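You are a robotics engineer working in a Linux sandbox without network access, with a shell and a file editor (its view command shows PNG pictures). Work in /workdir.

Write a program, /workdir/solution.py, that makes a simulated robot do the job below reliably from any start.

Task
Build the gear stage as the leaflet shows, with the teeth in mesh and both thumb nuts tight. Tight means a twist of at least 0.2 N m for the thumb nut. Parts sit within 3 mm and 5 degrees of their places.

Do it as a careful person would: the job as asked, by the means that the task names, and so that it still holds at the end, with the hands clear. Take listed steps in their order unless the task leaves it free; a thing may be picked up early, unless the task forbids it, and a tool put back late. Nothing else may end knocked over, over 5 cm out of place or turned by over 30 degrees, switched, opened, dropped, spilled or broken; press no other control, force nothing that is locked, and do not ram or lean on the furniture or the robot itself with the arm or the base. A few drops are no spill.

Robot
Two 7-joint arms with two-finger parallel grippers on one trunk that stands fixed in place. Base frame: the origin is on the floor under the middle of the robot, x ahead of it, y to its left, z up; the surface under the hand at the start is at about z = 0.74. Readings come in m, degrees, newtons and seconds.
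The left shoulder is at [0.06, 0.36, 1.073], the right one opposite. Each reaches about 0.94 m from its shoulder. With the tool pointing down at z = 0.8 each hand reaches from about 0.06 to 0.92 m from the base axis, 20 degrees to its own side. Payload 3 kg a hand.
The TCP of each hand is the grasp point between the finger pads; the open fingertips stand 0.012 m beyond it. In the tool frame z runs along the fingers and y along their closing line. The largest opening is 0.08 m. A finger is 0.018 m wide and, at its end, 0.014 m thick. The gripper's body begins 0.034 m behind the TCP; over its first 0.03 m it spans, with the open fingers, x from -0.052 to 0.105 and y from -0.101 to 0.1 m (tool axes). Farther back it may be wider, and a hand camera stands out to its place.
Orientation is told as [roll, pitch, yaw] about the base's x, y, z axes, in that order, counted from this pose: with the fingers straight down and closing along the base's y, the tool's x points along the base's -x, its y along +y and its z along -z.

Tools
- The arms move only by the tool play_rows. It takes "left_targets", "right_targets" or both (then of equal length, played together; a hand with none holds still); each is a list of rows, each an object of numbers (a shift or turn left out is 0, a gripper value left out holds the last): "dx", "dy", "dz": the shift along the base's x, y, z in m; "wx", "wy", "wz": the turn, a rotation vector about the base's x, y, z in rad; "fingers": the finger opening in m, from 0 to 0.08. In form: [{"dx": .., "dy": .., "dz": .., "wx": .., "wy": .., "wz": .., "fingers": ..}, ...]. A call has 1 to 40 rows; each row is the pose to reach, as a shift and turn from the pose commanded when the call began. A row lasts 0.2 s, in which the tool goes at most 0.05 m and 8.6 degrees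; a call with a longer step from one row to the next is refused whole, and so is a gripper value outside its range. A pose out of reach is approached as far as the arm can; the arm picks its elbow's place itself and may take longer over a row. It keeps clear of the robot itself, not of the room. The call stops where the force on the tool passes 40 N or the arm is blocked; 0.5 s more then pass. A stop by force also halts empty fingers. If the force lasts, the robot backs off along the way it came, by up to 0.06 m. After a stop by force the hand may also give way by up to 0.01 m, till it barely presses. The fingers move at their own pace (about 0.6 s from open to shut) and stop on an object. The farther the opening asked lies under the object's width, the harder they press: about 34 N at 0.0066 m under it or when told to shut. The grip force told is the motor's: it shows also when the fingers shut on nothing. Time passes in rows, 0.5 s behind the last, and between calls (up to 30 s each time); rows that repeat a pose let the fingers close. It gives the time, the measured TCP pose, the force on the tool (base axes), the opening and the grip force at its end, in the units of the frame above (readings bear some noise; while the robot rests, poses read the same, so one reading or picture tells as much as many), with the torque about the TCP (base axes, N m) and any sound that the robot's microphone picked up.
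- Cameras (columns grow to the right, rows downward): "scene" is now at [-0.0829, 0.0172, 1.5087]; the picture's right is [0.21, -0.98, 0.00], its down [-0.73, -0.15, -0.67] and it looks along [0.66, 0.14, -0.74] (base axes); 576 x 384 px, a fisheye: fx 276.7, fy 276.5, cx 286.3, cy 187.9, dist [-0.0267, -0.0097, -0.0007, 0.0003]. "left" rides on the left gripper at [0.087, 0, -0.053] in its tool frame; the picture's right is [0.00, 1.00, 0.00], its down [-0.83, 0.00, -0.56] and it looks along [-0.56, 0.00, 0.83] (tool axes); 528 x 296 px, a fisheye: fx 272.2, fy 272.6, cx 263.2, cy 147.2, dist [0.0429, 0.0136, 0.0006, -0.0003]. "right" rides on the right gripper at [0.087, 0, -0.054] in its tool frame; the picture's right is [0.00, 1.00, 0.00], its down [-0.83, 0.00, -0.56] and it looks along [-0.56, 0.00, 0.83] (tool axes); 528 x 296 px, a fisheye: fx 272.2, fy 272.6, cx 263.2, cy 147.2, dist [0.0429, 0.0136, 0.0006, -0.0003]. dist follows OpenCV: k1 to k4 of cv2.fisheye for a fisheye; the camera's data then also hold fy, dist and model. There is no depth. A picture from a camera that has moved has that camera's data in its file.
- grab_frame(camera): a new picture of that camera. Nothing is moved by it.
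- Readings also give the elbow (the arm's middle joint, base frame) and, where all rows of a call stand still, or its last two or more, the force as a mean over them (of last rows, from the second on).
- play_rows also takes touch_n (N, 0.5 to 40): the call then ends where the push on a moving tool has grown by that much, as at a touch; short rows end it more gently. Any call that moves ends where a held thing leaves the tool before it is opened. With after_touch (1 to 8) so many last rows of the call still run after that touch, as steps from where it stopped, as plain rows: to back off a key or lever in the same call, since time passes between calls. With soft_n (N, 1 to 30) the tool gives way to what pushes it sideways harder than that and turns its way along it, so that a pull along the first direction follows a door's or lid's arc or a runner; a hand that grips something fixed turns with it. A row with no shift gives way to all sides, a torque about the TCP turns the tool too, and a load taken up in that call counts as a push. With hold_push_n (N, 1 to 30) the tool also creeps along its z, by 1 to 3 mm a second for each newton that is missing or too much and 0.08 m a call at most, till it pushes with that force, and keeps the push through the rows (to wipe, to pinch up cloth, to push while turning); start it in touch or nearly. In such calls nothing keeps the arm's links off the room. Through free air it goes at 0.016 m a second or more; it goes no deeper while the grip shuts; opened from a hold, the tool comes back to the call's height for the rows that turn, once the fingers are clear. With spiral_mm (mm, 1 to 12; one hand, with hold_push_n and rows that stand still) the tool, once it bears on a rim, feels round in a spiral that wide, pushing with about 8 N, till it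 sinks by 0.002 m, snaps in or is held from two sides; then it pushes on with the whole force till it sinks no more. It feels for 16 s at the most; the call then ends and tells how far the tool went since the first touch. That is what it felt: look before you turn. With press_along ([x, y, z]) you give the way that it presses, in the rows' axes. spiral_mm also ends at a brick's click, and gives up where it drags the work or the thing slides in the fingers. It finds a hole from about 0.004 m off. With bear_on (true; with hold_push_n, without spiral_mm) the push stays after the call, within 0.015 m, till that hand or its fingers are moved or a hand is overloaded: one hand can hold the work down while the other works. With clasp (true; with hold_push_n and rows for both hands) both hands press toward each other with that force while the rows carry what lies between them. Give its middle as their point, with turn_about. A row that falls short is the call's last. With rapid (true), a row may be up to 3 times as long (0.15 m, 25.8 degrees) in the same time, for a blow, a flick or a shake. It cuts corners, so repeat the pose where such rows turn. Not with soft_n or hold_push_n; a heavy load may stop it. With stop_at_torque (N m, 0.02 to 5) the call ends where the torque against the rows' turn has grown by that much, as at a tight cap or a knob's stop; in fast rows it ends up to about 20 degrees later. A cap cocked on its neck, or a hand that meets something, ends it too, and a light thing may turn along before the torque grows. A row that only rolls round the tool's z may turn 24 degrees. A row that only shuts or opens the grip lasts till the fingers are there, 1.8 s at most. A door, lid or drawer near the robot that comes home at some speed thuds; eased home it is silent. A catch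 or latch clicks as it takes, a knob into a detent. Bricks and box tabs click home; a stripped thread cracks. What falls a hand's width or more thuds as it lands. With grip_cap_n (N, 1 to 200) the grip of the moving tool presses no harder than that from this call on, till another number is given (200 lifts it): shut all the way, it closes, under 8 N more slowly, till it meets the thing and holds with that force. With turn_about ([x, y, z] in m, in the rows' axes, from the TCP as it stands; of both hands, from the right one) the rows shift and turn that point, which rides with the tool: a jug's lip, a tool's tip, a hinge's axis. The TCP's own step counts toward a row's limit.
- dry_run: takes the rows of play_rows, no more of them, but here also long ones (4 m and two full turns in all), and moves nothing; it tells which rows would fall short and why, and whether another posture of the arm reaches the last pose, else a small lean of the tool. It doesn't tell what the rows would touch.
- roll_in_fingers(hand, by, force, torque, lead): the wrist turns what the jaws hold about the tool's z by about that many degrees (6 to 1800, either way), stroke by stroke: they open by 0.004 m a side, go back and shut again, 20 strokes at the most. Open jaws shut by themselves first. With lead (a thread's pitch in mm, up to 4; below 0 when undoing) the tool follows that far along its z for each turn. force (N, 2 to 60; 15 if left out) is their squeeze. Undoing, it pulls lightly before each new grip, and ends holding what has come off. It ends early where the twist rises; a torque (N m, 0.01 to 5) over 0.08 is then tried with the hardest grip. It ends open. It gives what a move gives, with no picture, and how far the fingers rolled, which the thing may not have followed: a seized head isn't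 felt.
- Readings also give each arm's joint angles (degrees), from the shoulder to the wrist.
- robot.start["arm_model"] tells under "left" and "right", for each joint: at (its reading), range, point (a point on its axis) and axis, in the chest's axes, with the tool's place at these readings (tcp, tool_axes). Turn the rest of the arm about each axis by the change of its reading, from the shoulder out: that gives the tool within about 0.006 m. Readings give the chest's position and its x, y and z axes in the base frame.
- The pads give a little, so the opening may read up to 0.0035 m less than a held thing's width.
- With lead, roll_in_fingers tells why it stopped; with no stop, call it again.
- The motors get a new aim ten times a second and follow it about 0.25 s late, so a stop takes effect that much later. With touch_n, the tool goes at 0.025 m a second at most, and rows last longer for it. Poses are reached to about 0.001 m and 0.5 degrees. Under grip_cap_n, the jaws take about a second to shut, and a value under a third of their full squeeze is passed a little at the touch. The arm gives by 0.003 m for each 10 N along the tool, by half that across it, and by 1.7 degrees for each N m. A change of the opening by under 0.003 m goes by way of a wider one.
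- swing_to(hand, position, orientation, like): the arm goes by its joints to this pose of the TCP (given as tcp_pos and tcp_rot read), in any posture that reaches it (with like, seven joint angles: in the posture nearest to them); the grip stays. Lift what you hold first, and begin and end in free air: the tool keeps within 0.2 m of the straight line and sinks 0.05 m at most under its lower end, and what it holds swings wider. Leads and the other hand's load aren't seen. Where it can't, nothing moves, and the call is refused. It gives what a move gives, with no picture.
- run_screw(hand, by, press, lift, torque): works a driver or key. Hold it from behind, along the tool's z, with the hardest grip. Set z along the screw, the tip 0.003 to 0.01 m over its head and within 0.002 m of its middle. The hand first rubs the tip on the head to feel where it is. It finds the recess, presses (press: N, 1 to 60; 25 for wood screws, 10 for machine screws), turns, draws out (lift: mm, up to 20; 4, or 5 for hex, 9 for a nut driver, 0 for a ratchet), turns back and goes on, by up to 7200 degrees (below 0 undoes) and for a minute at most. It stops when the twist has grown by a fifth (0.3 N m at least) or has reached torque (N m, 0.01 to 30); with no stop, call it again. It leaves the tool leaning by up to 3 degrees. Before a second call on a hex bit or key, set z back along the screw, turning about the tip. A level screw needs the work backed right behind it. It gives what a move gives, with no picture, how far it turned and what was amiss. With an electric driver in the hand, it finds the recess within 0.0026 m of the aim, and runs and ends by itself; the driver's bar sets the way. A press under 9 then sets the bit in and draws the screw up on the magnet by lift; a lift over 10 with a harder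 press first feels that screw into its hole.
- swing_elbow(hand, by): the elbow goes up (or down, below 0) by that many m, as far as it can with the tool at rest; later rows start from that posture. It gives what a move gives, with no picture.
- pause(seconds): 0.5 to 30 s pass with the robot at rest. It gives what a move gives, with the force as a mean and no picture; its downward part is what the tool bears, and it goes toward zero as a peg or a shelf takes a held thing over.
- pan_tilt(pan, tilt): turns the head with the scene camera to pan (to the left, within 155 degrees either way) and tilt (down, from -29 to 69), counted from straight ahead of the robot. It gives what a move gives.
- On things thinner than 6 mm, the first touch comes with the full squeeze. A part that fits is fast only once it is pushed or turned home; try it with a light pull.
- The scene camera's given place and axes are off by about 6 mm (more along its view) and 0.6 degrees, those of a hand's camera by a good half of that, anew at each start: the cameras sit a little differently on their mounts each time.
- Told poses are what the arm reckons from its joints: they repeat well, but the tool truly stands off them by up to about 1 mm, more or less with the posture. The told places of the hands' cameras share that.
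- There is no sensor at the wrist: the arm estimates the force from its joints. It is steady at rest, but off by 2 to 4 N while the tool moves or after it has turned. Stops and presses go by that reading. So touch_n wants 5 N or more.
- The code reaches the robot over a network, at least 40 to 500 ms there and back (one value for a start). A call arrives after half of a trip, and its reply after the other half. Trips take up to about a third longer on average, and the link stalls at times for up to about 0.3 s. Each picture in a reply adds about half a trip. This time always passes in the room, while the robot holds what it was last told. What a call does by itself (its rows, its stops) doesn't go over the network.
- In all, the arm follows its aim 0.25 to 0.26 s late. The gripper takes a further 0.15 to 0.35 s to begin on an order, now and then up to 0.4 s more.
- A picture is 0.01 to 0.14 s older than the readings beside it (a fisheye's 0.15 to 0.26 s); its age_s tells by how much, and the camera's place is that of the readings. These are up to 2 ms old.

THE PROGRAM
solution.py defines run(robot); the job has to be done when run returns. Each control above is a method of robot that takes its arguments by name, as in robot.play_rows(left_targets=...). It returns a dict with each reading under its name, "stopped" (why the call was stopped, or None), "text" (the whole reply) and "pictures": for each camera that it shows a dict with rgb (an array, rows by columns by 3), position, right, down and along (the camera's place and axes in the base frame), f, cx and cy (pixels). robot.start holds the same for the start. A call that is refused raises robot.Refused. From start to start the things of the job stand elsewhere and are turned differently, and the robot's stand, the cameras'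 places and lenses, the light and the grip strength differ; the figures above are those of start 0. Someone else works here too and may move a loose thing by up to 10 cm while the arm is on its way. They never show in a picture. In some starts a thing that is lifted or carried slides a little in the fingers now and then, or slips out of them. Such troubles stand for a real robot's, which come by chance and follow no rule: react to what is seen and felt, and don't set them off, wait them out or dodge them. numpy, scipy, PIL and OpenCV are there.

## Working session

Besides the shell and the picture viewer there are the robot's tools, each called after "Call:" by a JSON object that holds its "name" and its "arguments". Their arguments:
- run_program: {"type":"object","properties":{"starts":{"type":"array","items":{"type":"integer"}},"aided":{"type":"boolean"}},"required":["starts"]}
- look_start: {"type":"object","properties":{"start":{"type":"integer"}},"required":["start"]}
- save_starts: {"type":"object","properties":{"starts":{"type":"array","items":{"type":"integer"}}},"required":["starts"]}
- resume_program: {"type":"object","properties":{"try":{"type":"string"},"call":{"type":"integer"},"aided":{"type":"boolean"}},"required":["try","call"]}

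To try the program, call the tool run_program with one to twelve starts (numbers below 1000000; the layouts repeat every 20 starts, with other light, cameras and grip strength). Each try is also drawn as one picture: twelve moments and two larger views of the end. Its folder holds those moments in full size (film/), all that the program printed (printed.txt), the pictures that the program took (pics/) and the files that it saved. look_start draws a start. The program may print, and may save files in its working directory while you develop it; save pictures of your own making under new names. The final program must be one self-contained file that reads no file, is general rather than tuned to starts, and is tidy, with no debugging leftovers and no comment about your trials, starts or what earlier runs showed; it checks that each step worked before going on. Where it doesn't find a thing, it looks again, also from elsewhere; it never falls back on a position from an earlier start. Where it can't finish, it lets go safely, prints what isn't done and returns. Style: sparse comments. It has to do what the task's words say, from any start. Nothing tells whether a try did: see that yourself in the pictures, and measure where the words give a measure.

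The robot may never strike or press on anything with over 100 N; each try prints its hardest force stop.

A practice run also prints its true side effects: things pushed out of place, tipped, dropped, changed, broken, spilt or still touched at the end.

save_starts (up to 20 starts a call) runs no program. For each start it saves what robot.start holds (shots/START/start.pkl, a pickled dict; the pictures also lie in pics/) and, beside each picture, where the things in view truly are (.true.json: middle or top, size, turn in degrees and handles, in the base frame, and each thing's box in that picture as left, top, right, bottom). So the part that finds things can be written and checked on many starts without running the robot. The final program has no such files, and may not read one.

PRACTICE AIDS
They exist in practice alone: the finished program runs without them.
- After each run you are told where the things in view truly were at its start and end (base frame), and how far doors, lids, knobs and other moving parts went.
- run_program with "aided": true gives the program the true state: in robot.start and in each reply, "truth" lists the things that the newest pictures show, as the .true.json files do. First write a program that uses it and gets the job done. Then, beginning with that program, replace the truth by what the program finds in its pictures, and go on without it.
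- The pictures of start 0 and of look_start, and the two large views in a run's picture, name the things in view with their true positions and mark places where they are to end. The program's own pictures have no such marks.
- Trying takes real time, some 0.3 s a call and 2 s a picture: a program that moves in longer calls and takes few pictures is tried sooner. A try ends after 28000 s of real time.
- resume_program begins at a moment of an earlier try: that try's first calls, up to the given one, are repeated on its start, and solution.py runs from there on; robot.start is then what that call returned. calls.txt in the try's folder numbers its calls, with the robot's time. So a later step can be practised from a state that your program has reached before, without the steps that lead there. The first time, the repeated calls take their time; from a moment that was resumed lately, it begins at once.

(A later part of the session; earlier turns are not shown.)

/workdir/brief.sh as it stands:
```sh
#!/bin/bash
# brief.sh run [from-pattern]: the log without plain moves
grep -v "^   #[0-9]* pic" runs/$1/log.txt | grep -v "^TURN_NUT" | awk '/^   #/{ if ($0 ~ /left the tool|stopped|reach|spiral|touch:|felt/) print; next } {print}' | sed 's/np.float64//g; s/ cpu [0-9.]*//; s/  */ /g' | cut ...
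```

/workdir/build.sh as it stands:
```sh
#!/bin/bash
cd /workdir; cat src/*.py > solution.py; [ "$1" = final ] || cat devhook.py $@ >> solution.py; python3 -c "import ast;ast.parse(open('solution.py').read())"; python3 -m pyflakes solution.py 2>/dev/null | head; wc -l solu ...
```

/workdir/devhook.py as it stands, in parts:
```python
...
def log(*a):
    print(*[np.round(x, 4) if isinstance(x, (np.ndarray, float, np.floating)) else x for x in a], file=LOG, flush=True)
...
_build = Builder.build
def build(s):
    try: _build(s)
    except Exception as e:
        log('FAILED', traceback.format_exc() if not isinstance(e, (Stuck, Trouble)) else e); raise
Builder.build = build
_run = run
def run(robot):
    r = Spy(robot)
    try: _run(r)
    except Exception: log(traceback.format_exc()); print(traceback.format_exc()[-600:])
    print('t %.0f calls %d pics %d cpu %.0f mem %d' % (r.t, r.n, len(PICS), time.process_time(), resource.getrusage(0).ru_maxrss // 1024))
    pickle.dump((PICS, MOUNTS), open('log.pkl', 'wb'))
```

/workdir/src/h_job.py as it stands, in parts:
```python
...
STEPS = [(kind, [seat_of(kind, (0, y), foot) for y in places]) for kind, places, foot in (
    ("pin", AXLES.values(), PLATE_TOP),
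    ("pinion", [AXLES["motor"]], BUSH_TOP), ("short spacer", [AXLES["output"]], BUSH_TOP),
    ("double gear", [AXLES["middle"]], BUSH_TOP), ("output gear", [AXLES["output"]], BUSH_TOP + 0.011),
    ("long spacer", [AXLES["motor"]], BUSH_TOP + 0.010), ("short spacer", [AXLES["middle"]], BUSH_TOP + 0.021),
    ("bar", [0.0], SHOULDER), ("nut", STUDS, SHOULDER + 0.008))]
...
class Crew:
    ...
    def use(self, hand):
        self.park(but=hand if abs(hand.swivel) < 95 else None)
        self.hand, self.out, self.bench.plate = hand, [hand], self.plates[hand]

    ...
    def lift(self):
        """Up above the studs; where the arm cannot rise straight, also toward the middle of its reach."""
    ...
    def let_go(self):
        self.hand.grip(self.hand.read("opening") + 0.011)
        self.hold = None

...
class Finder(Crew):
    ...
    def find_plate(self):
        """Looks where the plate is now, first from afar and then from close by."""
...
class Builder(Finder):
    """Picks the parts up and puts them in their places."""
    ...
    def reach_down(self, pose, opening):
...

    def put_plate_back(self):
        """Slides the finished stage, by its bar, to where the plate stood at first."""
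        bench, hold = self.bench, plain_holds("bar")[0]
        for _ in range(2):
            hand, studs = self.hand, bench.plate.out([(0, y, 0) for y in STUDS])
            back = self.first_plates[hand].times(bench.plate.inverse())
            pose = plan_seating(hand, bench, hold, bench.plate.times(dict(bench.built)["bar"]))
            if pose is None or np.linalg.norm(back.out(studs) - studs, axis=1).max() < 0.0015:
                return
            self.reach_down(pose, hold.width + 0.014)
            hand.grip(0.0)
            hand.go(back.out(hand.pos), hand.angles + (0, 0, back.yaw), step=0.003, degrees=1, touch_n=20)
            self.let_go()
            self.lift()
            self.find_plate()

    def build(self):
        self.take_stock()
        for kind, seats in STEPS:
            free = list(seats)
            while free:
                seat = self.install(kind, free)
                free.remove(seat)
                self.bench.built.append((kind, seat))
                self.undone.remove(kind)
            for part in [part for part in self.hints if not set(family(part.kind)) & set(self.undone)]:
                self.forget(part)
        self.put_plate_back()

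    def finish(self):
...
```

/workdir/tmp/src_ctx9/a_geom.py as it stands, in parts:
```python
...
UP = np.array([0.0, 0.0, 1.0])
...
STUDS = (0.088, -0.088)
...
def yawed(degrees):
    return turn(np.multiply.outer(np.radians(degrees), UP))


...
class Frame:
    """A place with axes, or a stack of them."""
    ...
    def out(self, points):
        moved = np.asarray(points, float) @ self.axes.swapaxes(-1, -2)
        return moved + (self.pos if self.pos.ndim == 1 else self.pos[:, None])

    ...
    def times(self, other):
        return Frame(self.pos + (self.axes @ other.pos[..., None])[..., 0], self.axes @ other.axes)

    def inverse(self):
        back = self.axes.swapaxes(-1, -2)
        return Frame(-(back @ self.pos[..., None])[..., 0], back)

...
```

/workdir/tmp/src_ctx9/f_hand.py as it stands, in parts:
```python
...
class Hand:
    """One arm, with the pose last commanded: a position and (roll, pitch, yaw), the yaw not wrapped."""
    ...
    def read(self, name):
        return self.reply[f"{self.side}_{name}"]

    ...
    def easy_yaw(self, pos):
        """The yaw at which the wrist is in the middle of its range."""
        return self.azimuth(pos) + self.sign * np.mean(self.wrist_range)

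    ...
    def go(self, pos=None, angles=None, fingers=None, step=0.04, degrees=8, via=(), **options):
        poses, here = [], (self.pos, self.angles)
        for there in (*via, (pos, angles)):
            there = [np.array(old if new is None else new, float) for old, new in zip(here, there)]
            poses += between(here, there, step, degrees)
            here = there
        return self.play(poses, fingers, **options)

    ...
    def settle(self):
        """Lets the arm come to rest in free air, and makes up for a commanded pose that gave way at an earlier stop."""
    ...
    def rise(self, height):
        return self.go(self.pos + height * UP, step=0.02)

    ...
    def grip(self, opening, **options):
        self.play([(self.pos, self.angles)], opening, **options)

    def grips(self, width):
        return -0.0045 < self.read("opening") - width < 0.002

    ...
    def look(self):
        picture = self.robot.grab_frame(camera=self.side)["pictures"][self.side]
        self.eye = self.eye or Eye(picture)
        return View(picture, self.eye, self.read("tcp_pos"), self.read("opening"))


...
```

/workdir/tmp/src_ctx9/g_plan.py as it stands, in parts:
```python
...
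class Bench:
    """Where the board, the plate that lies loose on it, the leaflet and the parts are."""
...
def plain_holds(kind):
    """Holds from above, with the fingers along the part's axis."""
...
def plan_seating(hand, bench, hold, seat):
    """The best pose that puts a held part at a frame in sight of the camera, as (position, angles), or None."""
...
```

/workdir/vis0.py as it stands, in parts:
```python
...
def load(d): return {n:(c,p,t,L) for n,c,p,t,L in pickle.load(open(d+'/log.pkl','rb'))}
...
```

```bash
cd /workdir && python3 - <<'EOF'
p='src/h_job.py'
s=open(p).read()
old=s[s.index("    def put_plate_back(self):"):s.index("    def build(self):")]
new='''    def put_plate_back(self):
        """Takes the finished stage by its bar, just off the board, and sets it where the plate stood at first."""
        bench, hold, ease = self.bench, plain_holds("bar")[0], 0.005 * UP
        for _ in range(2):
            hand, studs = self.hand, bench.plate.out([(0, y, 0) for y in STUDS])
            back = self.first_plates[hand].times(bench.plate.inverse())
            pose = plan_seating(hand, bench, hold, bench.plate.times(dict(bench.built)["bar"]))
            if pose is None or np.linalg.norm(back.out(studs) - studs, axis=1).max() < 0.0015:
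                return
            self.reach_down(pose, hold.width + 0.014)
            hand.grip(0.0)
            if hand.grips(hold.width):
                goal = back.out(hand.pos)
                hand.go(goal + ease, hand.angles + (0, 0, back.yaw), via=[(hand.pos + ease, None)], step=0.002, degrees=1)
                hand.go(goal, step=0.002)
            self.let_go()
            self.lift()
            self.find_plate()

'''
open(p,'w').write(s.replace(old,new))
EOF
grep -n "class Eye" -A22 src/c_view.py; grep -n "class Bench" -A22 src/*.py | cut -c1-170; sed -n 1,40p dev.py
```

```text
77:class Eye:
78-    """A hand camera's lens, its white balance by a picture of the table, and its mount as told and as found."""
79-
80-    def __init__(self, picture):
81-        pixels = picture["rgb"].reshape(-1, 3) + 8.0
82-        light = pixels[np.argsort(pixels[:, 1])[len(pixels) // 2:-len(pixels) // 10]]
83-        self.gain = np.float32((167, 168, 160) / np.median(light, 0))
84-        self.told = self.mount = Frame(CAMERA_PLACE, Rotation.from_euler("xz", (-34.2, 90), degrees=True).as_matrix())
85-        lens = np.array([[picture["f"], 0, picture["cx"]], [0, picture["fy"], picture["cy"]], [0, 0, 1]])
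86-        plain = np.array([[View.FOCAL, 0, View.CENTRE[0]], [0, View.FOCAL, View.CENTRE[1]], [0, 0, 1]])
87-        self.maps = cv2.fisheye.initUndistortRectifyMap(lens, np.array(picture["dist"], float), np.eye(3), plain,
88-                                                        View.SIZE, cv2.CV_32FC1)
89-        height, width = picture["rgb"].shape[:2]
90-        self.inside = (np.abs(self.maps[0] - width / 2) < width / 2 - 3) & (np.abs(self.maps[1] - height / 2) < height / 2 - 3)
91-
92-
93-def finger_hulls(opening):
94-    a = opening / 2
95-    tip = corners((-0.009, a, -0.01), (0.009, a + 0.0145, 0.012))
96-    root = np.vstack([corners((-0.0105, a + 0.002, -0.012), (0.0105, a + 0.017, 0.0)),
97-                      corners((-0.0105, a + 0.006, -0.037), (0.0105, a + 0.03, -0.03))])
98-    return [points * (1, side, 1) for points in (tip, root) for side in (1, -1)]
99-
src/g_plan.py:19:class Bench:
src/g_plan.py-20-    """Where the board, the plate that lies loose on it, the leaflet and the parts are."""
src/g_plan.py-21-
src/g_plan.py-22-    def __init__(self, kit, leaflet):
src/g_plan.py-23-        self.board, self.plate, self.leaflet, self.loose, self.built = kit, kit, leaflet, [], []
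src/g_plan.py-24-
src/g_plan.py-25-    def fixtures(self):
src/g_plan.py-26-        return plate_solids(self.plate) + holder_solids(self.board)
src/g_plan.py-27-
src/g_plan.py-28-    def prints(self):
src/g_plan.py-29-        return [Box(self.plate, (*LABEL, PLATE_RIM), (0.008, 0.02, 0)),
src/g_plan.py-30-                Box(self.board, (*LETTERING, BOARD_TOP), (0.009, 0.047, 0))]
src/g_plan.py-31-
src/g_plan.py-32-    def mounted(self):
src/g_plan.py-33-        return [solid for kind, seat in self.built for solid in solids_of(kind, self.plate.times(seat))]
src/g_plan.py-34-
src/g_plan.py-35-    def parts(self, but=None, kinds=KINDS):
src/g_plan.py-36-        loose = [part for part in self.loose if part is not but and part.kind in kinds]
src/g_plan.py-37-        return self.mounted() + [solid for part in loose for solid in solids_of(part.kind, part.frame)]
src/g_plan.py-38-
src/g_plan.py-39-    def solids(self, but=None, margin=LEAFLET_MARGIN):
src/g_plan.py-40-        return self.fixtures() + self.parts(but) + leaflet_solids(self.leaflet, margin)
src/g_plan.py-41-
import glob,pickle,time,sys,os,json
src=''.join(open(f).read() for f in sorted(glob.glob('/workdir/src/*.py')))
exec(compile(src,'ALL','exec'),globals())
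np.set_printoptions(precision=2,suppress=True,linewidth=160)
DIRS={int(d.split('start')[1]):d for d in sorted(glob.glob('/workdir/runs/008_*')+glob.glob('/workdir/runs/009_*')+glob.glob('/workdir/runs/010_*'))}
NAMES={'brass pinion':'pinion','thumb nut':'nut','axle pin':'pin','bridge bar':'bar'}
class Log:
    def __init__(s,k,mounts=True):
        s.k=k; s.L=pickle.load(open(DIRS[k]+'/log.pkl','rb')); s.eyes={}; s.c={}
        for n,side,p,t,r in s.L: s.eyes.setdefault(side,None); s.eyes[side]=s.eyes[side] or Eye(p)
        s.truth={}
        for n,side,p,t,r in s.L:
            for o in t or []:
                if o['name'] in('gear plate','gear stage leaflet'): s.truth.setdefault(o['name'],o)
        s.kit=Frame(s.truth['gear plate']['centre'][:2]+[0.74])
        lf=s.truth['gear stage leaflet']; A=yawed(lf['yaw']+90); s.leaf=Frame(np.array(lf['centre'][:2]+[0.74])-0.0965*A[:,0],A)
        s.plates={}
        f='/workdir/tmp/cal%d.pkl'%k
        if mounts and os.path.exists(f):
            for side,(m,kit) in pickle.load(open(f,'rb')).items(): s.eyes[side].mount=Frame(*m); s.plates[side]=Frame(*kit)
    def view(s,i):
        if i not in s.c:
            n,side,p,t,r=s.L[i]; v=View(p,s.eyes[side],r[side+'_tcp_pos'],r[side+'_opening']); v.name,v.side,v.truth,v.r,v.p=n,side,t,r,p; s.c[i]=v
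        return s.c[i]
    def views(s,pre,side=None): return [s.view(i) for i,l in enumerate(s.L) if l[0].startswith(pre) and side in(None,l[1])]
def draw(v,items,centre=None,half=None,z=3,camera=None):
    cam=camera or v.camera
    im=cv2.resize(v.image,None,fx=z,fy=z,interpolation=cv2.INTER_CUBIC)
    for o,f,*col in items:
        loc=cam.inverse().times(f); e=loc.inverse().pos
        sh=o.shown(e[None])[0]
        for u in (v.pixels(loc.out(o.middle[sh]))+0.5)*z-0.5:
            if np.abs(u).max()<1e4: cv2.circle(im,tuple(np.round(u*8).astype(int)),8 if z>1 else 4,col[0] if col else (0,255,0),-1,cv2.LINE_AA,3)
    if centre is not None:
        c=(v.pixels(cam.into(centre))*z).astype(int); h=int(round(half*z)); im=cv2.copyMakeBorder(im,h,h,h,h,0); c=np.clip(c,0,np.array(v.SIZE)*z-2).astype(int); im=im[c[1]:c[1]+2*h,c[0]:c[0]+2*h]
    return np.ascontiguousarray(im[::-1,::-1])
def sheet(ims,cols,f='/workdir/tmp/a.png'):
    ims=list(ims)
    while len(ims)%cols: ims.append(ims[0]*0)
    cv2.imwrite(f,np.vstack([np.hstack(ims[i:i+cols]) for i in range(0,len(ims),cols)])[...,::-1])
```

```bash
cd /workdir && python3 - <<'EOF'
import pickle, numpy as np
P,M=pickle.load(open('runs/030_start109/log.pkl','rb'))
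m=M[0]
open('d_back.py','w').write(f'''

def build(s):
    left, hand = s.hands
    hand.look()
    hand.eye.mount = Frame({m[0].tolist()}, np.array({m[1].tolist()}))
    first = Frame({m[2].tolist()}, np.array({m[3].tolist()}))
    s.bench = Bench(first, Frame((0.6796, -0.0095, 0.74), yawed(-9.13)))
    s.first_plates, s.plates = dict.fromkeys(s.hands, first), dict.fromkeys(s.hands, Frame((0.4035, 0.0199, 0.74), yawed(-1.03)))
    s.out, s.hand = [hand], hand
    s.handiest = lambda *a: hand
    s.use(hand)
    s.bench.built = [(kind, seat) for kind, seats in STEPS for seat in seats]
    s.undone = []
    s.put_plate_back()
Builder.build = build
''')
EOF
./build.sh d_back.py
```

```text
1987 solution.py
```

Call:
{"name": "resume_program", "arguments": {"try": "030_start109", "call": 459, "aided": true}}

```text
start 109: the program ran to its end; ended at 826 s after 45 calls; force stops 0; side effects: none; picture: runs/032_start109/film.png
truly, at the start (base frame, m): axle pin middle [0.54, 0.19, 0.778], turned -90.0 degrees; axle pin middle [0.54, 0.24, 0.778], turned -90.0 degrees; axle pin middle [0.54, 0.29, 0.778], turned -90.0 degrees; brass pinion middle [0.29, 0.152, 0.745], turned -64.0 degrees; double gear middle [0.685, 0.266, 0.75], turned 10.0 degrees; output gear middle [0.361, -0.229, 0.759], turned 69.0 degrees; short spacer middle [0.569, -0.257, 0.754], turned -14.0 degrees; short spacer middle [0.494, -0.297, 0.754], turned -117.0 degrees; long spacer middle [0.275, -0.124, 0.751], turned -93.0 degrees; bridge bar middle [0.535, 0.02, 0.765], turned -90.0 degrees; thumb nut middle [0.333, -0.042, 0.757], turned 151.0 degrees; thumb nut middle [0.494, -0.345, 0.748], turned -167.0 degrees; gear stage leaflet middle [0.775, -0.021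, 0.873], turned -99.0 degrees; gear kit board middle [0.455, 0.02, 0.754], turned -90.0 degrees; gear plate middle [0.405, 0.02, 0.79], turned -90.0 degrees
truly, at the end (base frame, m): axle pin middle [0.405, 0.062, 0.792], turned -76.0 degrees; axle pin middle [0.404, 0.02, 0.792], turned -61.0 degrees; axle pin middle [0.403, -0.022, 0.792], turned -91.0 degrees; brass pinion middle [0.404, 0.062, 0.782], turned -39.0 degrees; double gear middle [0.404, 0.02, 0.787], turned 39.0 degrees; output gear middle [0.403, -0.022, 0.798], turned 100.0 degrees; short spacer middle [0.403, -0.022, 0.782], turned -16.0 degrees; short spacer middle [0.404, 0.02, 0.803], turned -115.0 degrees; long spacer middle [0.405, 0.062, 0.798], turned -21.0 degrees; bridge bar middle [0.405, 0.02, 0.814], turned -91.0 degrees; thumb nut middle [0.402, -0.068, 0.826], turned 123.0 degrees; thumb nut middle [0.406, 0.108, 0.826], turned 171.0 degrees
The gear stage is built.
t 826 calls 45 pics 11 cpu 5 mem 170
```

```bash
cd /workdir && cut -c1-170 runs/032_start109/log.txt | sed -n 1,40p
```

```text
   #1 pic 0 right
   #2 t760 r  [0.4035, 0.0196, 0.8895] [-0.3, 0.0, 89.2] 0.042 [-0.7, -0.1, -2.3] q3 -14.8 ez 1.3679 
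   #3 t761 r  [0.4038, 0.0196, 0.8498] [-0.3, 0.1, 89.0] 0.042 [-0.6, -1.2, 0.5] q3 -13.2 ez 1.353 
   #4 t764 r {'touch_n': 8} [0.4034, 0.02, 0.8195] [-0.3, 0.1, 89.0] 0.042 [0.8, 0.9, -0.5] q3 -13.3 ez 1.3389 
   #5 t765 r  [0.4041, 0.0199, 0.8199] [-0.3, 0.1, 88.9] 0.0279 [3.2, 0.9, -0.8] q3 -13.3 ez 1.3392 
   #6 t767 r  [0.4041, 0.0199, 0.82] [-0.2, 0.1, 89.1] 0.0279 [3.3, 4.6, -11.4] q3 -13.2 ez 1.3392 
   #7 t768 r  [0.4041, 0.0198, 0.82] [-0.2, 0.1, 89.2] 0.0279 [0.1, 0.9, -0.7] q3 -13.1 ez 1.3388 
   #8 t769 r  [0.4045, 0.02, 0.82] [-0.1, 0.1, 89.9] 0.0389 [0.1, 0.9, -1.1] q3 -12.9 ez 1.3388 
   #9 t770 r  [0.4045, 0.0201, 0.8639] [-0.2, 0.1, 89.9] 0.0389 [0.4, -0.4, -2.1] q3 -14.5 ez 1.3579 
   #10 t772 r  [0.4033, -0.0075, 0.943] [0.0, 12.1, 89.9] 0.0797 [0.3, 0.8, -1.8] q3 -17.8 ez 1.3798 
   #11 pic 1 right
   #12 t776 r  [0.3492, 0.0345, 0.9384] [0.0, 0.0, -15.3] 0.0797 [3.4, 0.6, -1.7] q3 -14.4 ez 1.3869 
   #13 pic 2 right
LOCATE 1.0702 [0.4038 0.0197 0.74  ] -0.9846 cpu 1.0
   #14 t780 r  [0.2931, 0.0194, 0.8781] [0.0, -21.8, 0.0] 0.0797 [2.4, 1.3, 0.0] q3 -12.9 ez 1.3849 
   #15 t780 r  [0.293, 0.0194, 0.878] [0.0, -21.8, 0.0] 0.0797 [2.4, 1.6, 0.0] q3 -12.9 ez 1.3849 
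   #16 pic 3 right
   #17 t784 r  [0.4006, 0.0172, 0.8532] [0.1, 0.1, 45.1] 0.0797 [0.3, 0.6, -0.4] q3 -2.0 ez 1.356 
   #18 t785 r  [0.4014, 0.017, 0.8538] [0.1, 0.1, 45.1] 0.0797 [0.4, 0.9, -0.8] q3 -2.1 ez 1.356 
   #19 pic 4 right
   #20 t788 r  [0.4061, 0.0177, 0.8535] [-0.2, 0.0, 134.9] 0.0797 [0.2, -0.3, -0.2] q3 10.1 ez 1.355 
   #21 pic 5 right
FIND_PLATE [0.4037 0.0196 0.74  ] -1.0803 cpu 2.1
   #22 t791 r  [0.4032, 0.0198, 0.8902] [-0.3, -0.1, 88.8] 0.0425 [1.2, 0.1, -2.9] q3 5.5 ez 1.368 
   #23 t792 r  [0.4032, 0.0199, 0.8495] [-0.2, 0.1, 89.0] 0.0425 [-0.5, -0.3, -0.5] q3 5.2 ez 1.354 
   #24 t794 r {'touch_n': 8} [0.4032, 0.02, 0.82] [-0.2, 0.0, 89.0] 0.0425 [0.7, 0.2, 0.2] q3 4.8 ez 1.34 
   #25 t796 r  [0.4042, 0.0201, 0.8204] [-0.2, 0.0, 88.9] 0.0279 [2.6, 0.9, -0.1] q3 4.8 ez 1.34 
   #26 t797 r  [0.4042, 0.02, 0.8204] [-0.1, 0.0, 89.1] 0.0279 [3.4, 4.3, -12.1] q3 5.0 ez 1.3401 
   #27 t798 r  [0.4042, 0.02, 0.8204] [-0.1, 0.0, 89.1] 0.0279 [0.1, 0.5, -0.3] q3 5.0 ez 1.3401 
   #28 t800 r  [0.4042, 0.02, 0.8205] [-0.1, 0.0, 89.6] 0.0389 [0.2, 0.0, -0.4] q3 5.1 ez 1.34 
   #29 t801 r  [0.4041, 0.0195, 0.8633] [-0.1, 0.0, 89.6] 0.0389 [0.3, 0.1, -0.8] q3 6.2 ez 1.3589 
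   #30 t803 r  [0.4036, -0.0082, 0.943] [0.1, 12.1, 90.1] 0.0797 [0.9, 0.5, -1.9] q3 5.1 ez 1.3801 
   #31 pic 6 right
   #32 t807 r  [0.3487, 0.035, 0.9387] [0.1, 0.3, -15.2] 0.0797 [3.8, 0.8, -1.6] q3 7.1 ez 1.387 
   #33 t808 r  [0.3487, 0.0348, 0.9384] [0.1, 0.4, -15.0] 0.0797 [3.8, 1.2, -1.5] q3 7.1 ez 1.387 
   #34 pic 7 right
LOCATE 1.0663 [0.4035 0.0201 0.74  ] -1.0285 cpu 0.6
   #35 t810 r  [0.2911, 0.02, 0.8779] [0.1, -21.7, 0.0] 0.0797 [2.8, 1.3, -0.3] q3 8.3 ez 1.385 
   #36 t811 r  [0.2914, 0.0201, 0.8779] [0.1, -21.6, -0.1] 0.0797 [3.2, 1.2, -0.8] q3 8.3 ez 1.385 
   #37 pic 8 right
```

```bash
cd /workdir && python3 - <<'EOF'
p='src/h_job.py'
s=open(p).read()
old=s[s.index("    def put_plate_back(self):"):s.index("    def build(self):")]
s=s.replace(old,'').replace("        self.put_plate_back()\n","")
open(p,'w').write(s)
EOF
diff src/h_job.py tmp/src_ctx9/h_job.py; diff -rq src tmp/src_ctx9
```

```text
149c149
<         self.hints, self.refuted, self.first_plates = [], [], {}
---
>         self.hints, self.refuted = [], []
188c188
<         bench, self.first_plates = self.bench, dict(self.plates)
---
>         bench = self.bench
595c595
<         print(f"Stopped: {problem}. Not in place: {', '.join(builder.undone) or 'the plate'}.")
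---
>         print(f"Stopped: {problem}. Not in place: {', '.join(builder.undone)}.")
Files src/h_job.py and tmp/src_ctx9/h_job.py differ
```

```bash
cd /workdir && cp tmp/src_ctx9/h_job.py src/h_job.py && ./build.sh
```

```text
1951 solution.py
```

Call:
{"name": "run_program", "arguments": {"starts": [112,113,114,115,116,117]}}

```text
start 112: the program ran to its end; ended at 892 s after 468 calls; force stops 0; side effects: none; picture: runs/033_start112/film.png
truly, at the start (base frame, m): axle pin middle [0.54, 0.19, 0.778], turned -90.0 degrees; axle pin middle [0.54, 0.24, 0.778], turned -90.0 degrees; axle pin middle [0.54, 0.29, 0.778], turned -90.0 degrees; brass pinion middle [0.325, -0.041, 0.754], turned -9.0 degrees; double gear middle [0.375, 0.227, 0.759], turned 148.0 degrees; output gear middle [0.527, -0.298, 0.759], turned -17.0 degrees; short spacer middle [0.406, -0.354, 0.745], turned 38.0 degrees; short spacer middle [0.275, -0.221, 0.745], turned 168.0 degrees; long spacer middle [0.505, 0.209, 0.76], turned 15.0 degrees; bridge bar middle [0.535, 0.02, 0.765], turned -90.0 degrees; thumb nut middle [0.305, -0.118, 0.75], turned 53.0 degrees; thumb nut middle [0.532, -0.173, 0.757], turned -156.0 degrees; gear kit board middle [0.455, 0.02, 0.754], turned -90.0 degrees; gear plate middle [0.405, 0.02, 0.79], turned -90.0 degrees; gear stage leaflet middle [0.772, -0.032, 0.873], turned -84.0 degrees
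truly, at the end (base frame, m): axle pin middle [0.405, 0.063, 0.792], turned -106.0 degrees; axle pin middle [0.404, 0.021, 0.792], turned -120.0 degrees; axle pin middle [0.404, -0.021, 0.792], turned -91.0 degrees; brass pinion middle [0.405, 0.063, 0.782], turned -41.0 degrees; double gear middle [0.405, 0.021, 0.787], turned -179.0 degrees; output gear middle [0.404, -0.021, 0.798], turned -48.0 degrees; long spacer middle [0.405, 0.063, 0.798], turned 44.0 degrees; bridge bar middle [0.404, 0.021, 0.814], turned -91.0 degrees; thumb nut middle [0.403, -0.067, 0.826], turned 30.0 degrees; thumb nut middle [0.406, 0.109, 0.826], turned 180.0 degrees
The gear stage is built.
t 892 calls 468 pics 83 cpu 56 mem 599

start 113: the program ran to its end; ended at 724 s after 445 calls; force stops 0; side effects: none; picture: runs/033_start113/film.png
truly, at the start (base frame, m): axle pin middle [0.64, 0.09, 0.778], turned -90.0 degrees; axle pin middle [0.64, 0.14, 0.778], turned -90.0 degrees; axle pin middle [0.64, 0.19, 0.778], turned -90.0 degrees; brass pinion middle [0.649, 0.247, 0.751], turned -179.0 degrees; double gear middle [0.484, 0.25, 0.757], turned -62.0 degrees; output gear middle [0.549, -0.474, 0.75], turned -113.0 degrees; short spacer middle [0.594, -0.202, 0.754], turned 166.0 degrees; short spacer middle [0.434, -0.082, 0.754], turned 179.0 degrees; long spacer middle [0.388, -0.095, 0.751], turned -14.0 degrees; bridge bar middle [0.635, -0.08, 0.765], turned -90.0 degrees; thumb nut middle [0.688, -0.375, 0.757], turned 170.0 degrees; thumb nut middle [0.524, -0.265, 0.757], turned -123.0 degrees; gear stage leaflet middle [0.852, -0.177, 0.873], turned -91.0 degrees; gear kit board middle [0.555, -0.08, 0.754], turned -90.0 degrees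; gear plate middle [0.505, -0.08, 0.79], turned -90.0 degrees
truly, at the end (base frame, m): axle pin middle [0.504, -0.037, 0.792], turned -91.0 degrees; axle pin middle [0.504, -0.08, 0.792], turned -121.0 degrees; axle pin middle [0.503, -0.122, 0.792], turned -91.0 degrees; brass pinion middle [0.505, -0.037, 0.782], turned -146.0 degrees; double gear middle [0.504, -0.08, 0.787], turned -89.0 degrees; output gear middle [0.503, -0.122, 0.798], turned -144.0 degrees; short spacer middle [0.503, -0.122, 0.782], turned 180.0 degrees; short spacer middle [0.504, -0.08, 0.803], turned 178.0 degrees; long spacer middle [0.505, -0.037, 0.798], turned 2.0 degrees; bridge bar middle [0.504, -0.079, 0.814], turned -91.0 degrees; thumb nut middle [0.505, 0.008, 0.826], turned 143.0 degrees; thumb nut middle [0.503, -0.168, 0.826], turned -146.0 degrees
The gear stage is built.
t 724 calls 445 pics 79 cpu 56 mem 606

start 114: the program ran to its end; ended at 788 s after 446 calls; force stops 0; side effects: none; picture: runs/033_start114/film.png
truly, at the start (base frame, m): axle pin middle [0.54, 0.14, 0.778], turned -90.0 degrees; axle pin middle [0.54, 0.19, 0.778], turned -90.0 degrees; axle pin middle [0.54, 0.24, 0.778], turned -90.0 degrees; brass pinion middle [0.464, -0.205, 0.754], turned 115.0 degrees; double gear middle [0.298, 0.089, 0.756], turned 118.0 degrees; output gear middle [0.442, -0.369, 0.756], turned -46.0 degrees; short spacer middle [0.317, -0.185, 0.754], turned 66.0 degrees; short spacer middle [0.587, -0.128, 0.754], turned -44.0 degrees; long spacer middle [0.419, 0.322, 0.751], turned -85.0 degrees; bridge bar middle [0.535, -0.03, 0.765], turned -90.0 degrees; thumb nut middle [0.591, -0.328, 0.757], turned 125.0 degrees;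 thumb nut middle [0.316, -0.014, 0.757], turned 28.0 degrees; gear stage leaflet middle [0.777, 0.014, 0.873], turned -106.0 degrees; gear kit board middle [0.455, -0.03, 0.754], turned -90.0 degrees; gear plate middle [0.405, -0.03, 0.79], turned -90.0 degrees
truly, at the end (base frame, m): axle pin middle [0.405, 0.012, 0.792], turned -90.0 degrees; axle pin middle [0.404, -0.03, 0.792], turned -124.0 degrees; axle pin middle [0.404, -0.072, 0.792], turned -91.0 degrees; brass pinion middle [0.404, 0.012, 0.782], turned 86.0 degrees; double gear middle [0.404, -0.03, 0.787], turned 65.0 degrees; output gear middle [0.403, -0.072, 0.798], turned -66.0 degrees; short spacer middle [0.404, -0.03, 0.803], turned -38.0 degrees; long spacer middle [0.404, 0.012, 0.798], turned -101.0 degrees; bridge bar middle [0.404, -0.03, 0.814], turned -91.0 degrees; thumb nut middle [0.403, -0.118, 0.826], turned 105.0 degrees; thumb nut middle [0.405, 0.058, 0.826], turned 9.0 degrees
output gear: the output gear is not in the fingers
The gear stage is built.
t 787 calls 446 pics 84 cpu 55 mem 604

start 115: the program ran to its end; ended at 1004 s after 641 calls; force stops 0; side effects: none; picture: runs/033_start115/film.png
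truly, at the start (base frame, m): axle pin middle [0.54, 0.09, 0.778], turned -90.0 degrees; axle pin middle [0.54, 0.14, 0.778], turned -90.0 degrees; axle pin middle [0.54, 0.19, 0.778], turned -90.0 degrees; brass pinion middle [0.504, -0.163, 0.754], turned 110.0 degrees; double gear middle [0.709, 0.231, 0.75], turned 153.0 degrees; output gear middle [0.3, -0.257, 0.756], turned -16.0 degrees; short spacer middle [0.611, -0.32, 0.748], turned 86.0 degrees; short spacer middle [0.618, -0.148, 0.745], turned -152.0 degrees; long spacer middle [0.306, -0.08, 0.751], turned -7.0 degrees; bridge bar middle [0.535, -0.08, 0.765], turned -90.0 degrees; thumb nut middle [0.38, -0.399, 0.757], turned -126.0 degrees; thumb nut middle [0.581, -0.415, 0.753], turned 17.0 degrees; gear kit board middle [0.455, -0.08, 0.754], turned -90.0 degrees; gear stage leaflet middle [0.774, -0.121, 0.873], turned -91.0 degrees; gear plate middle [0.405, -0.08, 0.79], turned -90.0 degrees
truly, at the end (base frame, m): axle pin middle [0.405, -0.037, 0.792], turned -91.0 degrees; axle pin middle [0.404, -0.08, 0.792], turned 43.0 degrees; axle pin middle [0.404, -0.122, 0.792], turned -106.0 degrees; brass pinion middle [0.405, -0.038, 0.782], turned 157.0 degrees; double gear middle [0.404, -0.08, 0.787], turned 132.0 degrees; output gear middle [0.404, -0.122, 0.798], turned -74.0 degrees; short spacer middle [0.404, -0.08, 0.803], turned 157.0 degrees; long spacer middle [0.405, -0.038, 0.798], turned 37.0 degrees; bridge bar middle [0.405, -0.079, 0.814], turned -91.0 degrees; thumb nut middle [0.403, -0.168, 0.826], turned -142.0 degrees; thumb nut middle [0.406, 0.008, 0.826], turned -110.0 degrees
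pin: the pin is not in the fingers
pin: the pin is not in the fingers
The gear stage is built.
t 1004 calls 641 pics 121 cpu 86 mem 605

start 116: the program ran to its end; ended at 773 s after 446 calls; force stops 0; side effects: none; picture: runs/033_start116/film.png
truly, at the start (base frame, m): axle pin middle [0.64, 0.29, 0.778], turned -90.0 degrees; axle pin middle [0.64, 0.34, 0.778], turned -90.0 degrees; axle pin middle [0.64, 0.39, 0.778], turned -90.0 degrees; brass pinion middle [0.431, 0.039, 0.754], turned -71.0 degrees; double gear middle [0.411, 0.425, 0.759], turned -155.0 degrees; output gear middle [0.407, 0.133, 0.758], turned -68.0 degrees; short spacer middle [0.423, -0.213, 0.745], turned -80.0 degrees; short spacer middle [0.649, -0.237, 0.745], turned 173.0 degrees; long spacer middle [0.393, 0.356, 0.751], turned -41.0 degrees; bridge bar middle [0.635, 0.12, 0.765], turned -90.0 degrees; thumb nut middle [0.423, -0.074, 0.757], turned -32.0 degrees; thumb nut middle [0.483, -0.208, 0.752], turned 99.0 degrees; gear plate middle [0.505, 0.12, 0.79], turned -90.0 degrees; gear kit board middle [0.555, 0.12, 0.754], turned -90.0 degrees; gear stage leaflet middle [0.874, 0.088, 0.873], turned -79.0 degrees
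truly, at the end (base frame, m): axle pin middle [0.504, 0.162, 0.792], turned -90.0 degrees; axle pin middle [0.504, 0.12, 0.792], turned -60.0 degrees; axle pin middle [0.504, 0.078, 0.792], turned -89.0 degrees; brass pinion middle [0.504, 0.162, 0.782], turned -119.0 degrees; double gear middle [0.504, 0.12, 0.787], turned 143.0 degrees; output gear middle [0.504, 0.078, 0.798], turned -2.0 degrees; long spacer middle [0.505, 0.162, 0.798], turned -70.0 degrees; bridge bar middle [0.504, 0.119, 0.814], turned -91.0 degrees; thumb nut middle [0.503, 0.032, 0.826], turned -54.0 degrees; thumb nut middle [0.505, 0.208, 0.826], turned 82.0 degrees
The gear stage is built.
t 773 calls 446 pics 83 cpu 56 mem 611

start 117: the program ran to its end; ended at 774 s after 421 calls; force stops 1, the hardest at 40 N; side effects: none; picture: runs/033_start117/film.png
truly, at the start (base frame, m): axle pin middle [0.59, 0.19, 0.778], turned -90.0 degrees; axle pin middle [0.59, 0.24, 0.778], turned -90.0 degrees; axle pin middle [0.59, 0.29, 0.778], turned -90.0 degrees; brass pinion middle [0.573, 0.387, 0.745], turned 37.0 degrees; double gear middle [0.506, 0.276, 0.759], turned 60.0 degrees; output gear middle [0.615, -0.288, 0.759], turned 85.0 degrees; short spacer middle [0.326, -0.125, 0.745], turned -105.0 degrees; short spacer middle [0.631, 0.148, 0.754], turned -85.0 degrees; long spacer middle [0.659, 0.312, 0.751], turned -147.0 degrees; bridge bar middle [0.585, 0.02, 0.765], turned -90.0 degrees; thumb nut middle [0.466, -0.191, 0.757], turned -36.0 degrees; thumb nut middle [0.539, -0.06, 0.757], turned -65.0 degrees; gear stage leaflet middle [0.819, -0.068, 0.873], turned -103.0 degrees; gear kit board middle [0.505, 0.02, 0.754], turned -90.0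 degrees; gear plate middle [0.455, 0.02, 0.79], turned -90.0 degrees
truly, at the end (base frame, m): axle pin middle [0.455, 0.063, 0.792], turned -106.0 degrees; axle pin middle [0.454, 0.021, 0.792], turned -121.0 degrees; axle pin middle [0.453, -0.022, 0.792], turned -91.0 degrees; brass pinion middle [0.455, 0.063, 0.782], turned 23.0 degrees; double gear middle [0.454, 0.021, 0.787], turned 44.0 degrees; output gear middle [0.454, -0.021, 0.798], turned 85.0 degrees; short spacer middle [0.454, 0.021, 0.803], turned -76.0 degrees; long spacer middle [0.455, 0.063, 0.798], turned 167.0 degrees; bridge bar middle [0.454, 0.021, 0.814], turned -91.0 degrees; thumb nut middle [0.456, 0.108, 0.826], turned -61.0 degrees; thumb nut middle [0.452, -0.068, 0.826], turned -89.0 degrees
The gear stage is built.
t 774 calls 421 pics 78 cpu 55 mem 602
```

```bash
cd /workdir; cat > twists.sh <<'EOF'
#!/bin/bash
# twists.sh RUN: last twist of each nut, troubles, force stops, sounds
for d in runs/$1_start*; do echo -n "${d#runs/}: "; awk '/^TURN_NUT/{if($2==2.3){n++; if($3>m)m=$3}} /^DONE nut/{printf "%.2f(%d) ", m, n; m=0; n=0} END{print ""}' $d/log.txt; grep -E "passed its limit|crack|thud|Not sure" $d/log.txt | cut -c1-200; done
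EOF
chmod +x twists.sh; ./twists.sh 033; ./twists.sh 030; ./twists.sh 029; grep -B8 -A6 "passed its limit" runs/033_start117/log.txt | cut -c1-220
```

```text
033_start112: 0.26(5) 0.29(3) 
033_start113: 0.32(1) 0.27(10) 
033_start114: 0.29(6) 0.25(2) 
033_start115: 0.27(11) 0.25(7) 
033_start116: 0.23(1) 0.25(1) 
033_start117: 0.23(1) 0.34(2) 
   #302 t562 l  [0.4531, -0.0675, 0.8342] [-0.2, -0.4, -111.3] 0.0252 [-1.7, -1.6, 0.8] q3 32.3 ez 1.3061 stopped in row 7 (left hand): the force on the tool passed its limit at 40 N (the readings are
030_start103: 0.39(1) 0.36(9) 
030_start104: 0.31(1) 0.25(9) 
030_start105: 0.23(1) 0.28(6) 
030_start107: 0.26(1) 0.32(2) 
030_start108: 0.23(8) 0.35(1) 
030_start109: 0.34(5) 0.33(3) 
029_start100: 0.26(7) 0.28(12) 
029_start101: 0.29(6) 0.28(1) 
029_start102: 0.49(1) 0.23(5) 
029_start106: 0.28(3) 0.23(3) 
029_start110: 0.33(5) 0.25(1) 
   #238 t446 r {'touch_n': 6} [0.4128, -0.2783, 0.7641] [0.1, -22.1, 150.2] 0.0168 [1.4, 0.6, -1.2] q3 14.0 ez 1.3429 stopped in row 7 (right hand): the force on the tool passed its limit at 40 N (the
029_start111: 0.27(4) 0.24(3) 
TURN_NUT 175 -0.07 cpu 0.0
   #296 t550 l  [0.4554, -0.0675, 0.8344] [0.1, 0.1, -4.4] 0.0364 [-0.8, 3.4, 3.6] q3 12.8 ez 1.316 
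   #297 t551 l {'grip_cap_n': 28} [0.455, -0.0679, 0.8339] [0.0, 0.1, -4.8] 0.0252 [0.1, 0.6, 3.8] q3 12.9 ez 1.3161 
   #298 t553 l  [0.4555, -0.0678, 0.8342] [0.2, 0.0, -179.8] 0.0252 [1.5, -4.9, -0.2] q3 44.7 ez 1.289 
   #299 t556 l  [0.4554, -0.0678, 0.8342] [0.1, -0.1, -179.9] 0.036 [0.0, -1.1, -0.6] q3 44.8 ez 1.288 
TURN_NUT 175 0.07 cpu 0.0
   #300 t558 l  [0.4549, -0.0669, 0.8337] [-0.1, -0.1, -4.7] 0.036 [0.3, 2.9, 2.8] q3 12.7 ez 1.3171 
   #301 t560 l {'grip_cap_n': 28} [0.4544, -0.068, 0.8336] [-0.1, -0.1, -4.8] 0.0252 [-1.6, 1.8, 5.2] q3 12.7 ez 1.3159 
   #302 t562 l  [0.4531, -0.0675, 0.8342] [-0.2, -0.4, -111.3] 0.0252 [-1.7, -1.6, 0.8] q3 32.3 ez 1.3061 stopped in row 7 (left hand): the force on the tool passed its limit at 40 N (the readings are from after the stop
   #303 t564 l  [0.4531, -0.0675, 0.8342] [-0.2, -0.4, -111.9] 0.0372 [-0.6, -0.4, 0.6] q3 32.4 ez 1.3061 
TURN_NUT 175 0.0 cpu 0.0
   #304 t565 l {'grip_cap_n': 28} [0.4531, -0.0675, 0.8342] [-0.2, -0.4, -111.9] 0.0252 [0.8, -1.8, 0.6] q3 32.4 ez 1.3061 
   #305 t566 l  [0.453, -0.0679, 0.8342] [-0.3, -0.4, -113.8] 0.0252 [-7.2, 2.3, 3.8] q3 32.7 ez 1.3049 
   #306 t568 l  [0.453, -0.0678, 0.8342] [-0.3, -0.4, -113.8] 0.036 [-0.3, -0.2, 0.5] q3 32.8 ez 1.3049 
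TURN_NUT 2.3 0.23 cpu 0.0
```

```bash
cd /workdir && ./brief.sh 033_start115 150 | sed -n '/ATTEMPT pin/,/ATTEMPT pinion/p' | head -90
```

```text
ATTEMPT pin t 63.8
FIT_STANDING pin 2 0.5247 [-0.1421 -0.5663 -1.132 ] 
SCAN pin 
 pin 0.57 [0.5393 0.0894 0.7769] lean 0 
CHOOSE_GRASP left pin 0.0126 True [0. 0. 0.016] 0.024 [0.5393 0.0894 0.7929] [ 0. 0. -105.]
FIT_HELD pin 0.4344 [ 0.2849 0. -0.8217] tip 0.8 
KIT 0.4971 0.4598 [-0.0267 -0.5369 0. ] 0.0383
 #63 t104 l {'touch_n': 8} [0.4047, -0.0381, 0.807] [0.2, -0.7, -105.1] 0.0095 [1.3, 0.5, -0.3] q3 24.2 ez 1.322 stopped in row 9 (left hand): the for
FIT_STANDING pin 1 0.5409 [ 0.2161 0.3837 -1.458 ] 
DONE pin
ATTEMPT pin t 106.7
FIT_STANDING pin 2 0.4479 [-0.1165 -0.0316 0.0189] 
SCAN pin 
 pin 0.50 [0.5392 0.14 0.778 ] lean 0 
CHOOSE_GRASP left pin 0.0028 True [0. 0. 0.016] 0.024 [0.5392 0.14 0.794 ] [ 0. 0. -15.]
 #76 t123 l [0.4114, -0.0705, 0.8434] [0.3, 0.3, -43.7] 0.0 [1.2, -0.1, 0.8] q3 19.3 ez 1.3311 stopped in row 9 (left hand): the held thing left the t
TROUBLE pin the pin is not in the fingers
OFFSET [0.7851 1.5159 0.7958] 0.0031
FIT_STANDING pin 2 0.0694 [0.6904 0.0484 4.2313] 
FIT_STANDING pin 2 0.0438 [-0.7357 -0.3976 -5.7411] 
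SCAN pin 
 pin 0.25 [ 0.4477 -0.0022 0.7675] lean 79 
 pin 0.25 [0.3692 0.0024 0.7682] lean 90 
LOCATE 1.4775 [ 0.4045 -0.08 0.74 ] -0.0201
FIND_PLATE [ 0.4049 -0.0801 0.74 ] 0.0568
ATTEMPT pin t 151.8
SCAN pin 
 pin 0.15 [ 0.4459 -0.0045 0.7682] lean 90 
SCAN pin 
 pin 0.08 [0.4621 0.0073 0.778 ] lean 0 
FIT_STANDING pin 2 0.0892 [-0.7138 -0.981 9.2257] 
FIT_STANDING pin 2 0.0697 [ 0.2299 -0.338 8.8974] 
FIT_STANDING pin 2 0.1408 [-0.0696 0.4711 8.913 ] 
SCAN pin 
 pin 0.44 [0.4745 0.033 0.778 ] lean 0 
 pin 0.24 [0.4011 0.0275 0.7691] lean 81 
SCAN pin 
 pin 0.45 [0.4747 0.0326 0.778 ] lean 0 
CHOOSE_GRASP left pin 0.0325 True [0. 0. 0.016] 0.024 [0.4747 0.0326 0.794 ] [ 0. 0. -30.]
 #124 t186 l [0.4733, 0.03, 0.8417] [0.0, 0.1, -30.2] 0.0 [-1.4, -0.9, -0.1] q3 15.9 ez 1.3419 stopped in row 2 (left hand): the held thing left the t
TROUBLE pin the pin is not in the fingers
ATTEMPT pin t 188.2
OFFSET [ 0.7245 1.7289 -0.1682] 0.0076
SCAN pin 
 pin 0.06 [0.4598 0.0216 0.778 ] lean 0 
FIT_STANDING pin 2 0.0727 [-1.0926 0.2346 11.4733] 
FIT_STANDING pin 2 0.1186 [ 0.0953 -0.2782 6.8095] 
FIT_STANDING pin 2 0.1954 [-1.3315 -1.5602 -7.0441] 
SCAN pin 
 pin 0.49 [ 0.5052 -0.002 0.7542] lean 90 
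 pin 0.13 [0.5885 0.0889 0.7542] lean 90 
SCAN pin 
 pin 0.47 [ 0.5055 -0.0025 0.7542] lean 90 
CHOOSE_GRASP left pin 1.6339 False [0.005 0. 0.008] 0.072 [ 0.5006 -0.0015 0.7622] [ 0. 0. -191.557]
 #150 t227 l {'touch_n': 6} [0.3893, 0.1808, 0.762] [0.1, -0.1, 164.8] 0.0574 [1.0, -1.3, 2.3] q3 38.0 ez 1.3251 stopped in row 7 (left hand): the for
AGAIN pin
ATTEMPT pin t 229.7
SCAN pin 
 pin 0.49 [0.3891 0.1794 0.7542] lean 90 
CHOOSE_GRASP left pin 0.2152 False [-0.0099 -0. 0.0153] 0.024 [0.3927 0.194 0.7646] [ 0. -22.5 -103.8711]
FIT_HELD pin 0.2078 [ 0.739 0. -0.254] tip 0.4 
KIT 0.4846 0.4527 [-0.2779 -0.2677 0. ] -0.0677
 #171 t268 l {'touch_n': 8} [0.3953, -0.0827, 0.8067] [0.8, 67.7, -164.1] 0.0087 [0.1, -0.4, 1.2] q3 22.2 ez 1.2719 stopped in row 9 (left hand): the 
FIT_STANDING pin 1 0.3936 [-0.1406 0.0661 0.021 ] 
DONE pin
ATTEMPT pin t 270.7
SCAN pin 
 pin 0.11 [0.4149 0.0277 0.7682] lean 90 
SCAN pin 
 pin 0.16 [0.402 0.0276 0.7682] lean 90 
SCAN pin 
 pin 0.12 [0.3987 0.023 0.7817] lean 72 
SCAN pin 
 pin 0.18 [0.4279 0.0028 0.7875] lean 47 
 pin 0.14 [0.3889 0.0279 0.7682] lean 90 
SCAN pin 
 pin 0.20 [ 0.37 -0.0134 0.792 ] lean 0 
SCAN pin 
 pin 0.12 [0.3658 0.0151 0.7682] lean 90 
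SCAN pin 
 pin 0.12 [ 0.3678 -0.0139 0.7682] lean 90 
FIT_STANDING pin 1 0.0257 [-0.0315 0.0558 5.5749] 
SCAN pin 
 pin 0.15 [0.3178 0.1361 0.7542] lean 90 
 pin 0.14 [0.2453 0.031 0.7452] lean 90 
FIT_STANDING pin 2 0.3848 [0.4764 0.2613 0.5101] 
SCAN pin 
 pin 0.43 [0.5397 0.1902 0.7785] lean 0 
CHOOSE_GRASP left pin 0.0077 True [0. 0. 0.016] 0.024 [0.5397 0.1902 0.7945] [ 0. 0. -90.]
FIT_HELD pin 0.4762 [0.3979 0. 0.001 ] tip 0.8 
```

```bash
cd /workdir && for d in runs/033_start* runs/030_start105 runs/030_start108; do echo -n "${d#runs/}: "; awk '/^TURN_NUT/{printf "%s%d ", ($2==2.3?"s":""), $3*100+($3>0?0.5:-0.5)} /^DONE nut/{printf "\n              "} END{print ""}' $d/log.txt | grep -v '^ *$'; done; grep -h "grasp_force" runs/033_start116/printed.txt | head -1
```

```text
033_start112: 0 0 -2 1 1 7 0 -3 2 -5 8 -8 3 12 s16 s0 s-1 s15 s26 
              -11 -5 -13 2 0 2 -9 3 0 6 -6 -13 32 23 s19 s15 s29 
033_start113: -1 2 -4 -9 -3 4 -9 0 -8 0 0 -20 13 23 s32 
              6 10 9 -2 0 -2 4 0 -4 -4 -2 0 19 16 s20 s15 s5 s15 s7 s14 s14 s17 s13 s27 
033_start114: 7 4 2 -2 -3 -3 0 7 -5 3 3 -5 0 11 s7 s3 s0 s-4 s14 s29 
              11 14 3 -14 -3 13 2 -10 13 -7 7 -15 29 18 s16 s25 
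033_start115: 3 -5 -2 -3 -3 2 -6 -6 -5 2 9 -4 21 25 s18 s21 s12 s12 s7 s9 s1 s1 s-2 s11 s27 
              3 -4 -2 3 -2 6 2 -6 1 -3 2 -4 -1 -6 s7 s0 s-12 s19 s18 s20 s25 
033_start116: -1 -3 4 -6 -1 -4 -6 9 -3 -5 -4 -6 14 7 s23 
              -5 4 -2 -4 0 -2 0 3 -4 -4 1 -3 17 15 s25 
033_start117: 3 2 -3 10 5 -5 -1 6 0 -5 -5 -7 7 0 s23 
              -7 -1 4 -8 -1 -2 -5 12 0 -3 -2 0 16 5 s18 s34 
030_start105: -1 -10 0 6 -1 -1 5 1 15 -1 3 -3 19 5 s23 
              -1 4 -2 1 -2 -14 -4 3 4 -4 -5 2 -2 -10 s12 s8 s2 s6 s3 s28 
030_start108: -2 17 4 4 3 5 -18 12 -2 -16 -7 7 16 11 s4 s21 s-10 s10 s-6 s4 s12 s23 
              -17 -8 -1 8 -4 -9 -3 9 -8 8 1 0 1 31 s35 
```

```bash
cd /workdir && cat > d_tight.py <<'EOF'


def run(robot):
    hands = [Hand(robot, side) for side in ('left', 'right')]
    def nuts(hand):
        out = robot.grab_frame(camera=hand.side)
        return [t for t in out['truth'] if t['name'] == 'thumb nut']
    known = [t for t in robot.grab_frame(camera='scene')['truth'] if t['name'] == 'thumb nut']
    hand = hands[0] if np.mean([t['centre'][1] for t in known]) > -0.05 else hands[1]
    for nut in known:
        c = np.array(nut['centre'])
        def yaw():
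            near = [t for t in nuts(hand) if np.linalg.norm(t['centre'] - c) < 0.01]
            return (near[0]['yaw'] - nut['yaw'] + 180) % 360 - 180 if near else np.nan
        base = nut['yaw'] + 30 * round((hand.easy_yaw(c) - nut['yaw']) / 30)
        hand.go((c[0], c[1], 0.92), (0, 0, base), fingers=0.04, via=[(np.append(hand.pos[:2], max(hand.pos[2], 0.95)), None)])
        hand.settle()
        hand.go((c[0], c[1], 0.8342), step=0.01)
        widths = []
        for d in (0, 15):
            hand.go(angles=(0, 0, base + d)); hand.grip(0.0, grip_cap_n=10); widths.append(hand.read('opening')); hand.grip(0.036)
        base += 15 * (widths[1] < widths[0])
        print('nut', nut['centre'], nut['yaw'], widths, 'moved', yaw())
        for _ in range(4):
            hand.go(angles=(0, 0, base)); hand.grip(0.0, grip_cap_n=200); force = hand.read('grasp_force')
            hand.go(angles=(0, 0, base + 45), degrees=8); hand.grip(0.036)
            undone = yaw()
            if undone > 30: break
        print('grip', force, 'undone', undone)
        hand.go(angles=(0, 0, base + undone + 3)); hand.go(angles=(0, 0, base + undone)); hand.grip(0.0)
        rows = []
        for k in range(int(undone / 2.5) + 4):
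            hand.go(angles=hand.angles - (0, 0, 2.5), degrees=1.3)
            hand.reply = robot.pause(seconds=1.0)
            rows.append('%g:%.2f' % (yaw(), hand.read('ft_torque')[2]))
        print(' '.join(rows))
        hand.grip(0.036); print('released', hand.read('ft_torque')[2], yaw())
        hand.rise(0.09)
EOF
./build.sh d_tight.py; tail -1 runs/033_start116/calls.txt; tail -1 runs/033_start115/calls.txt; tail -1 runs/033_start114/calls.txt
```

```text
1989 solution.py
446 772.8 s swing_to
641 1004.5 s swing_to
446 787.4 s play_rows
```

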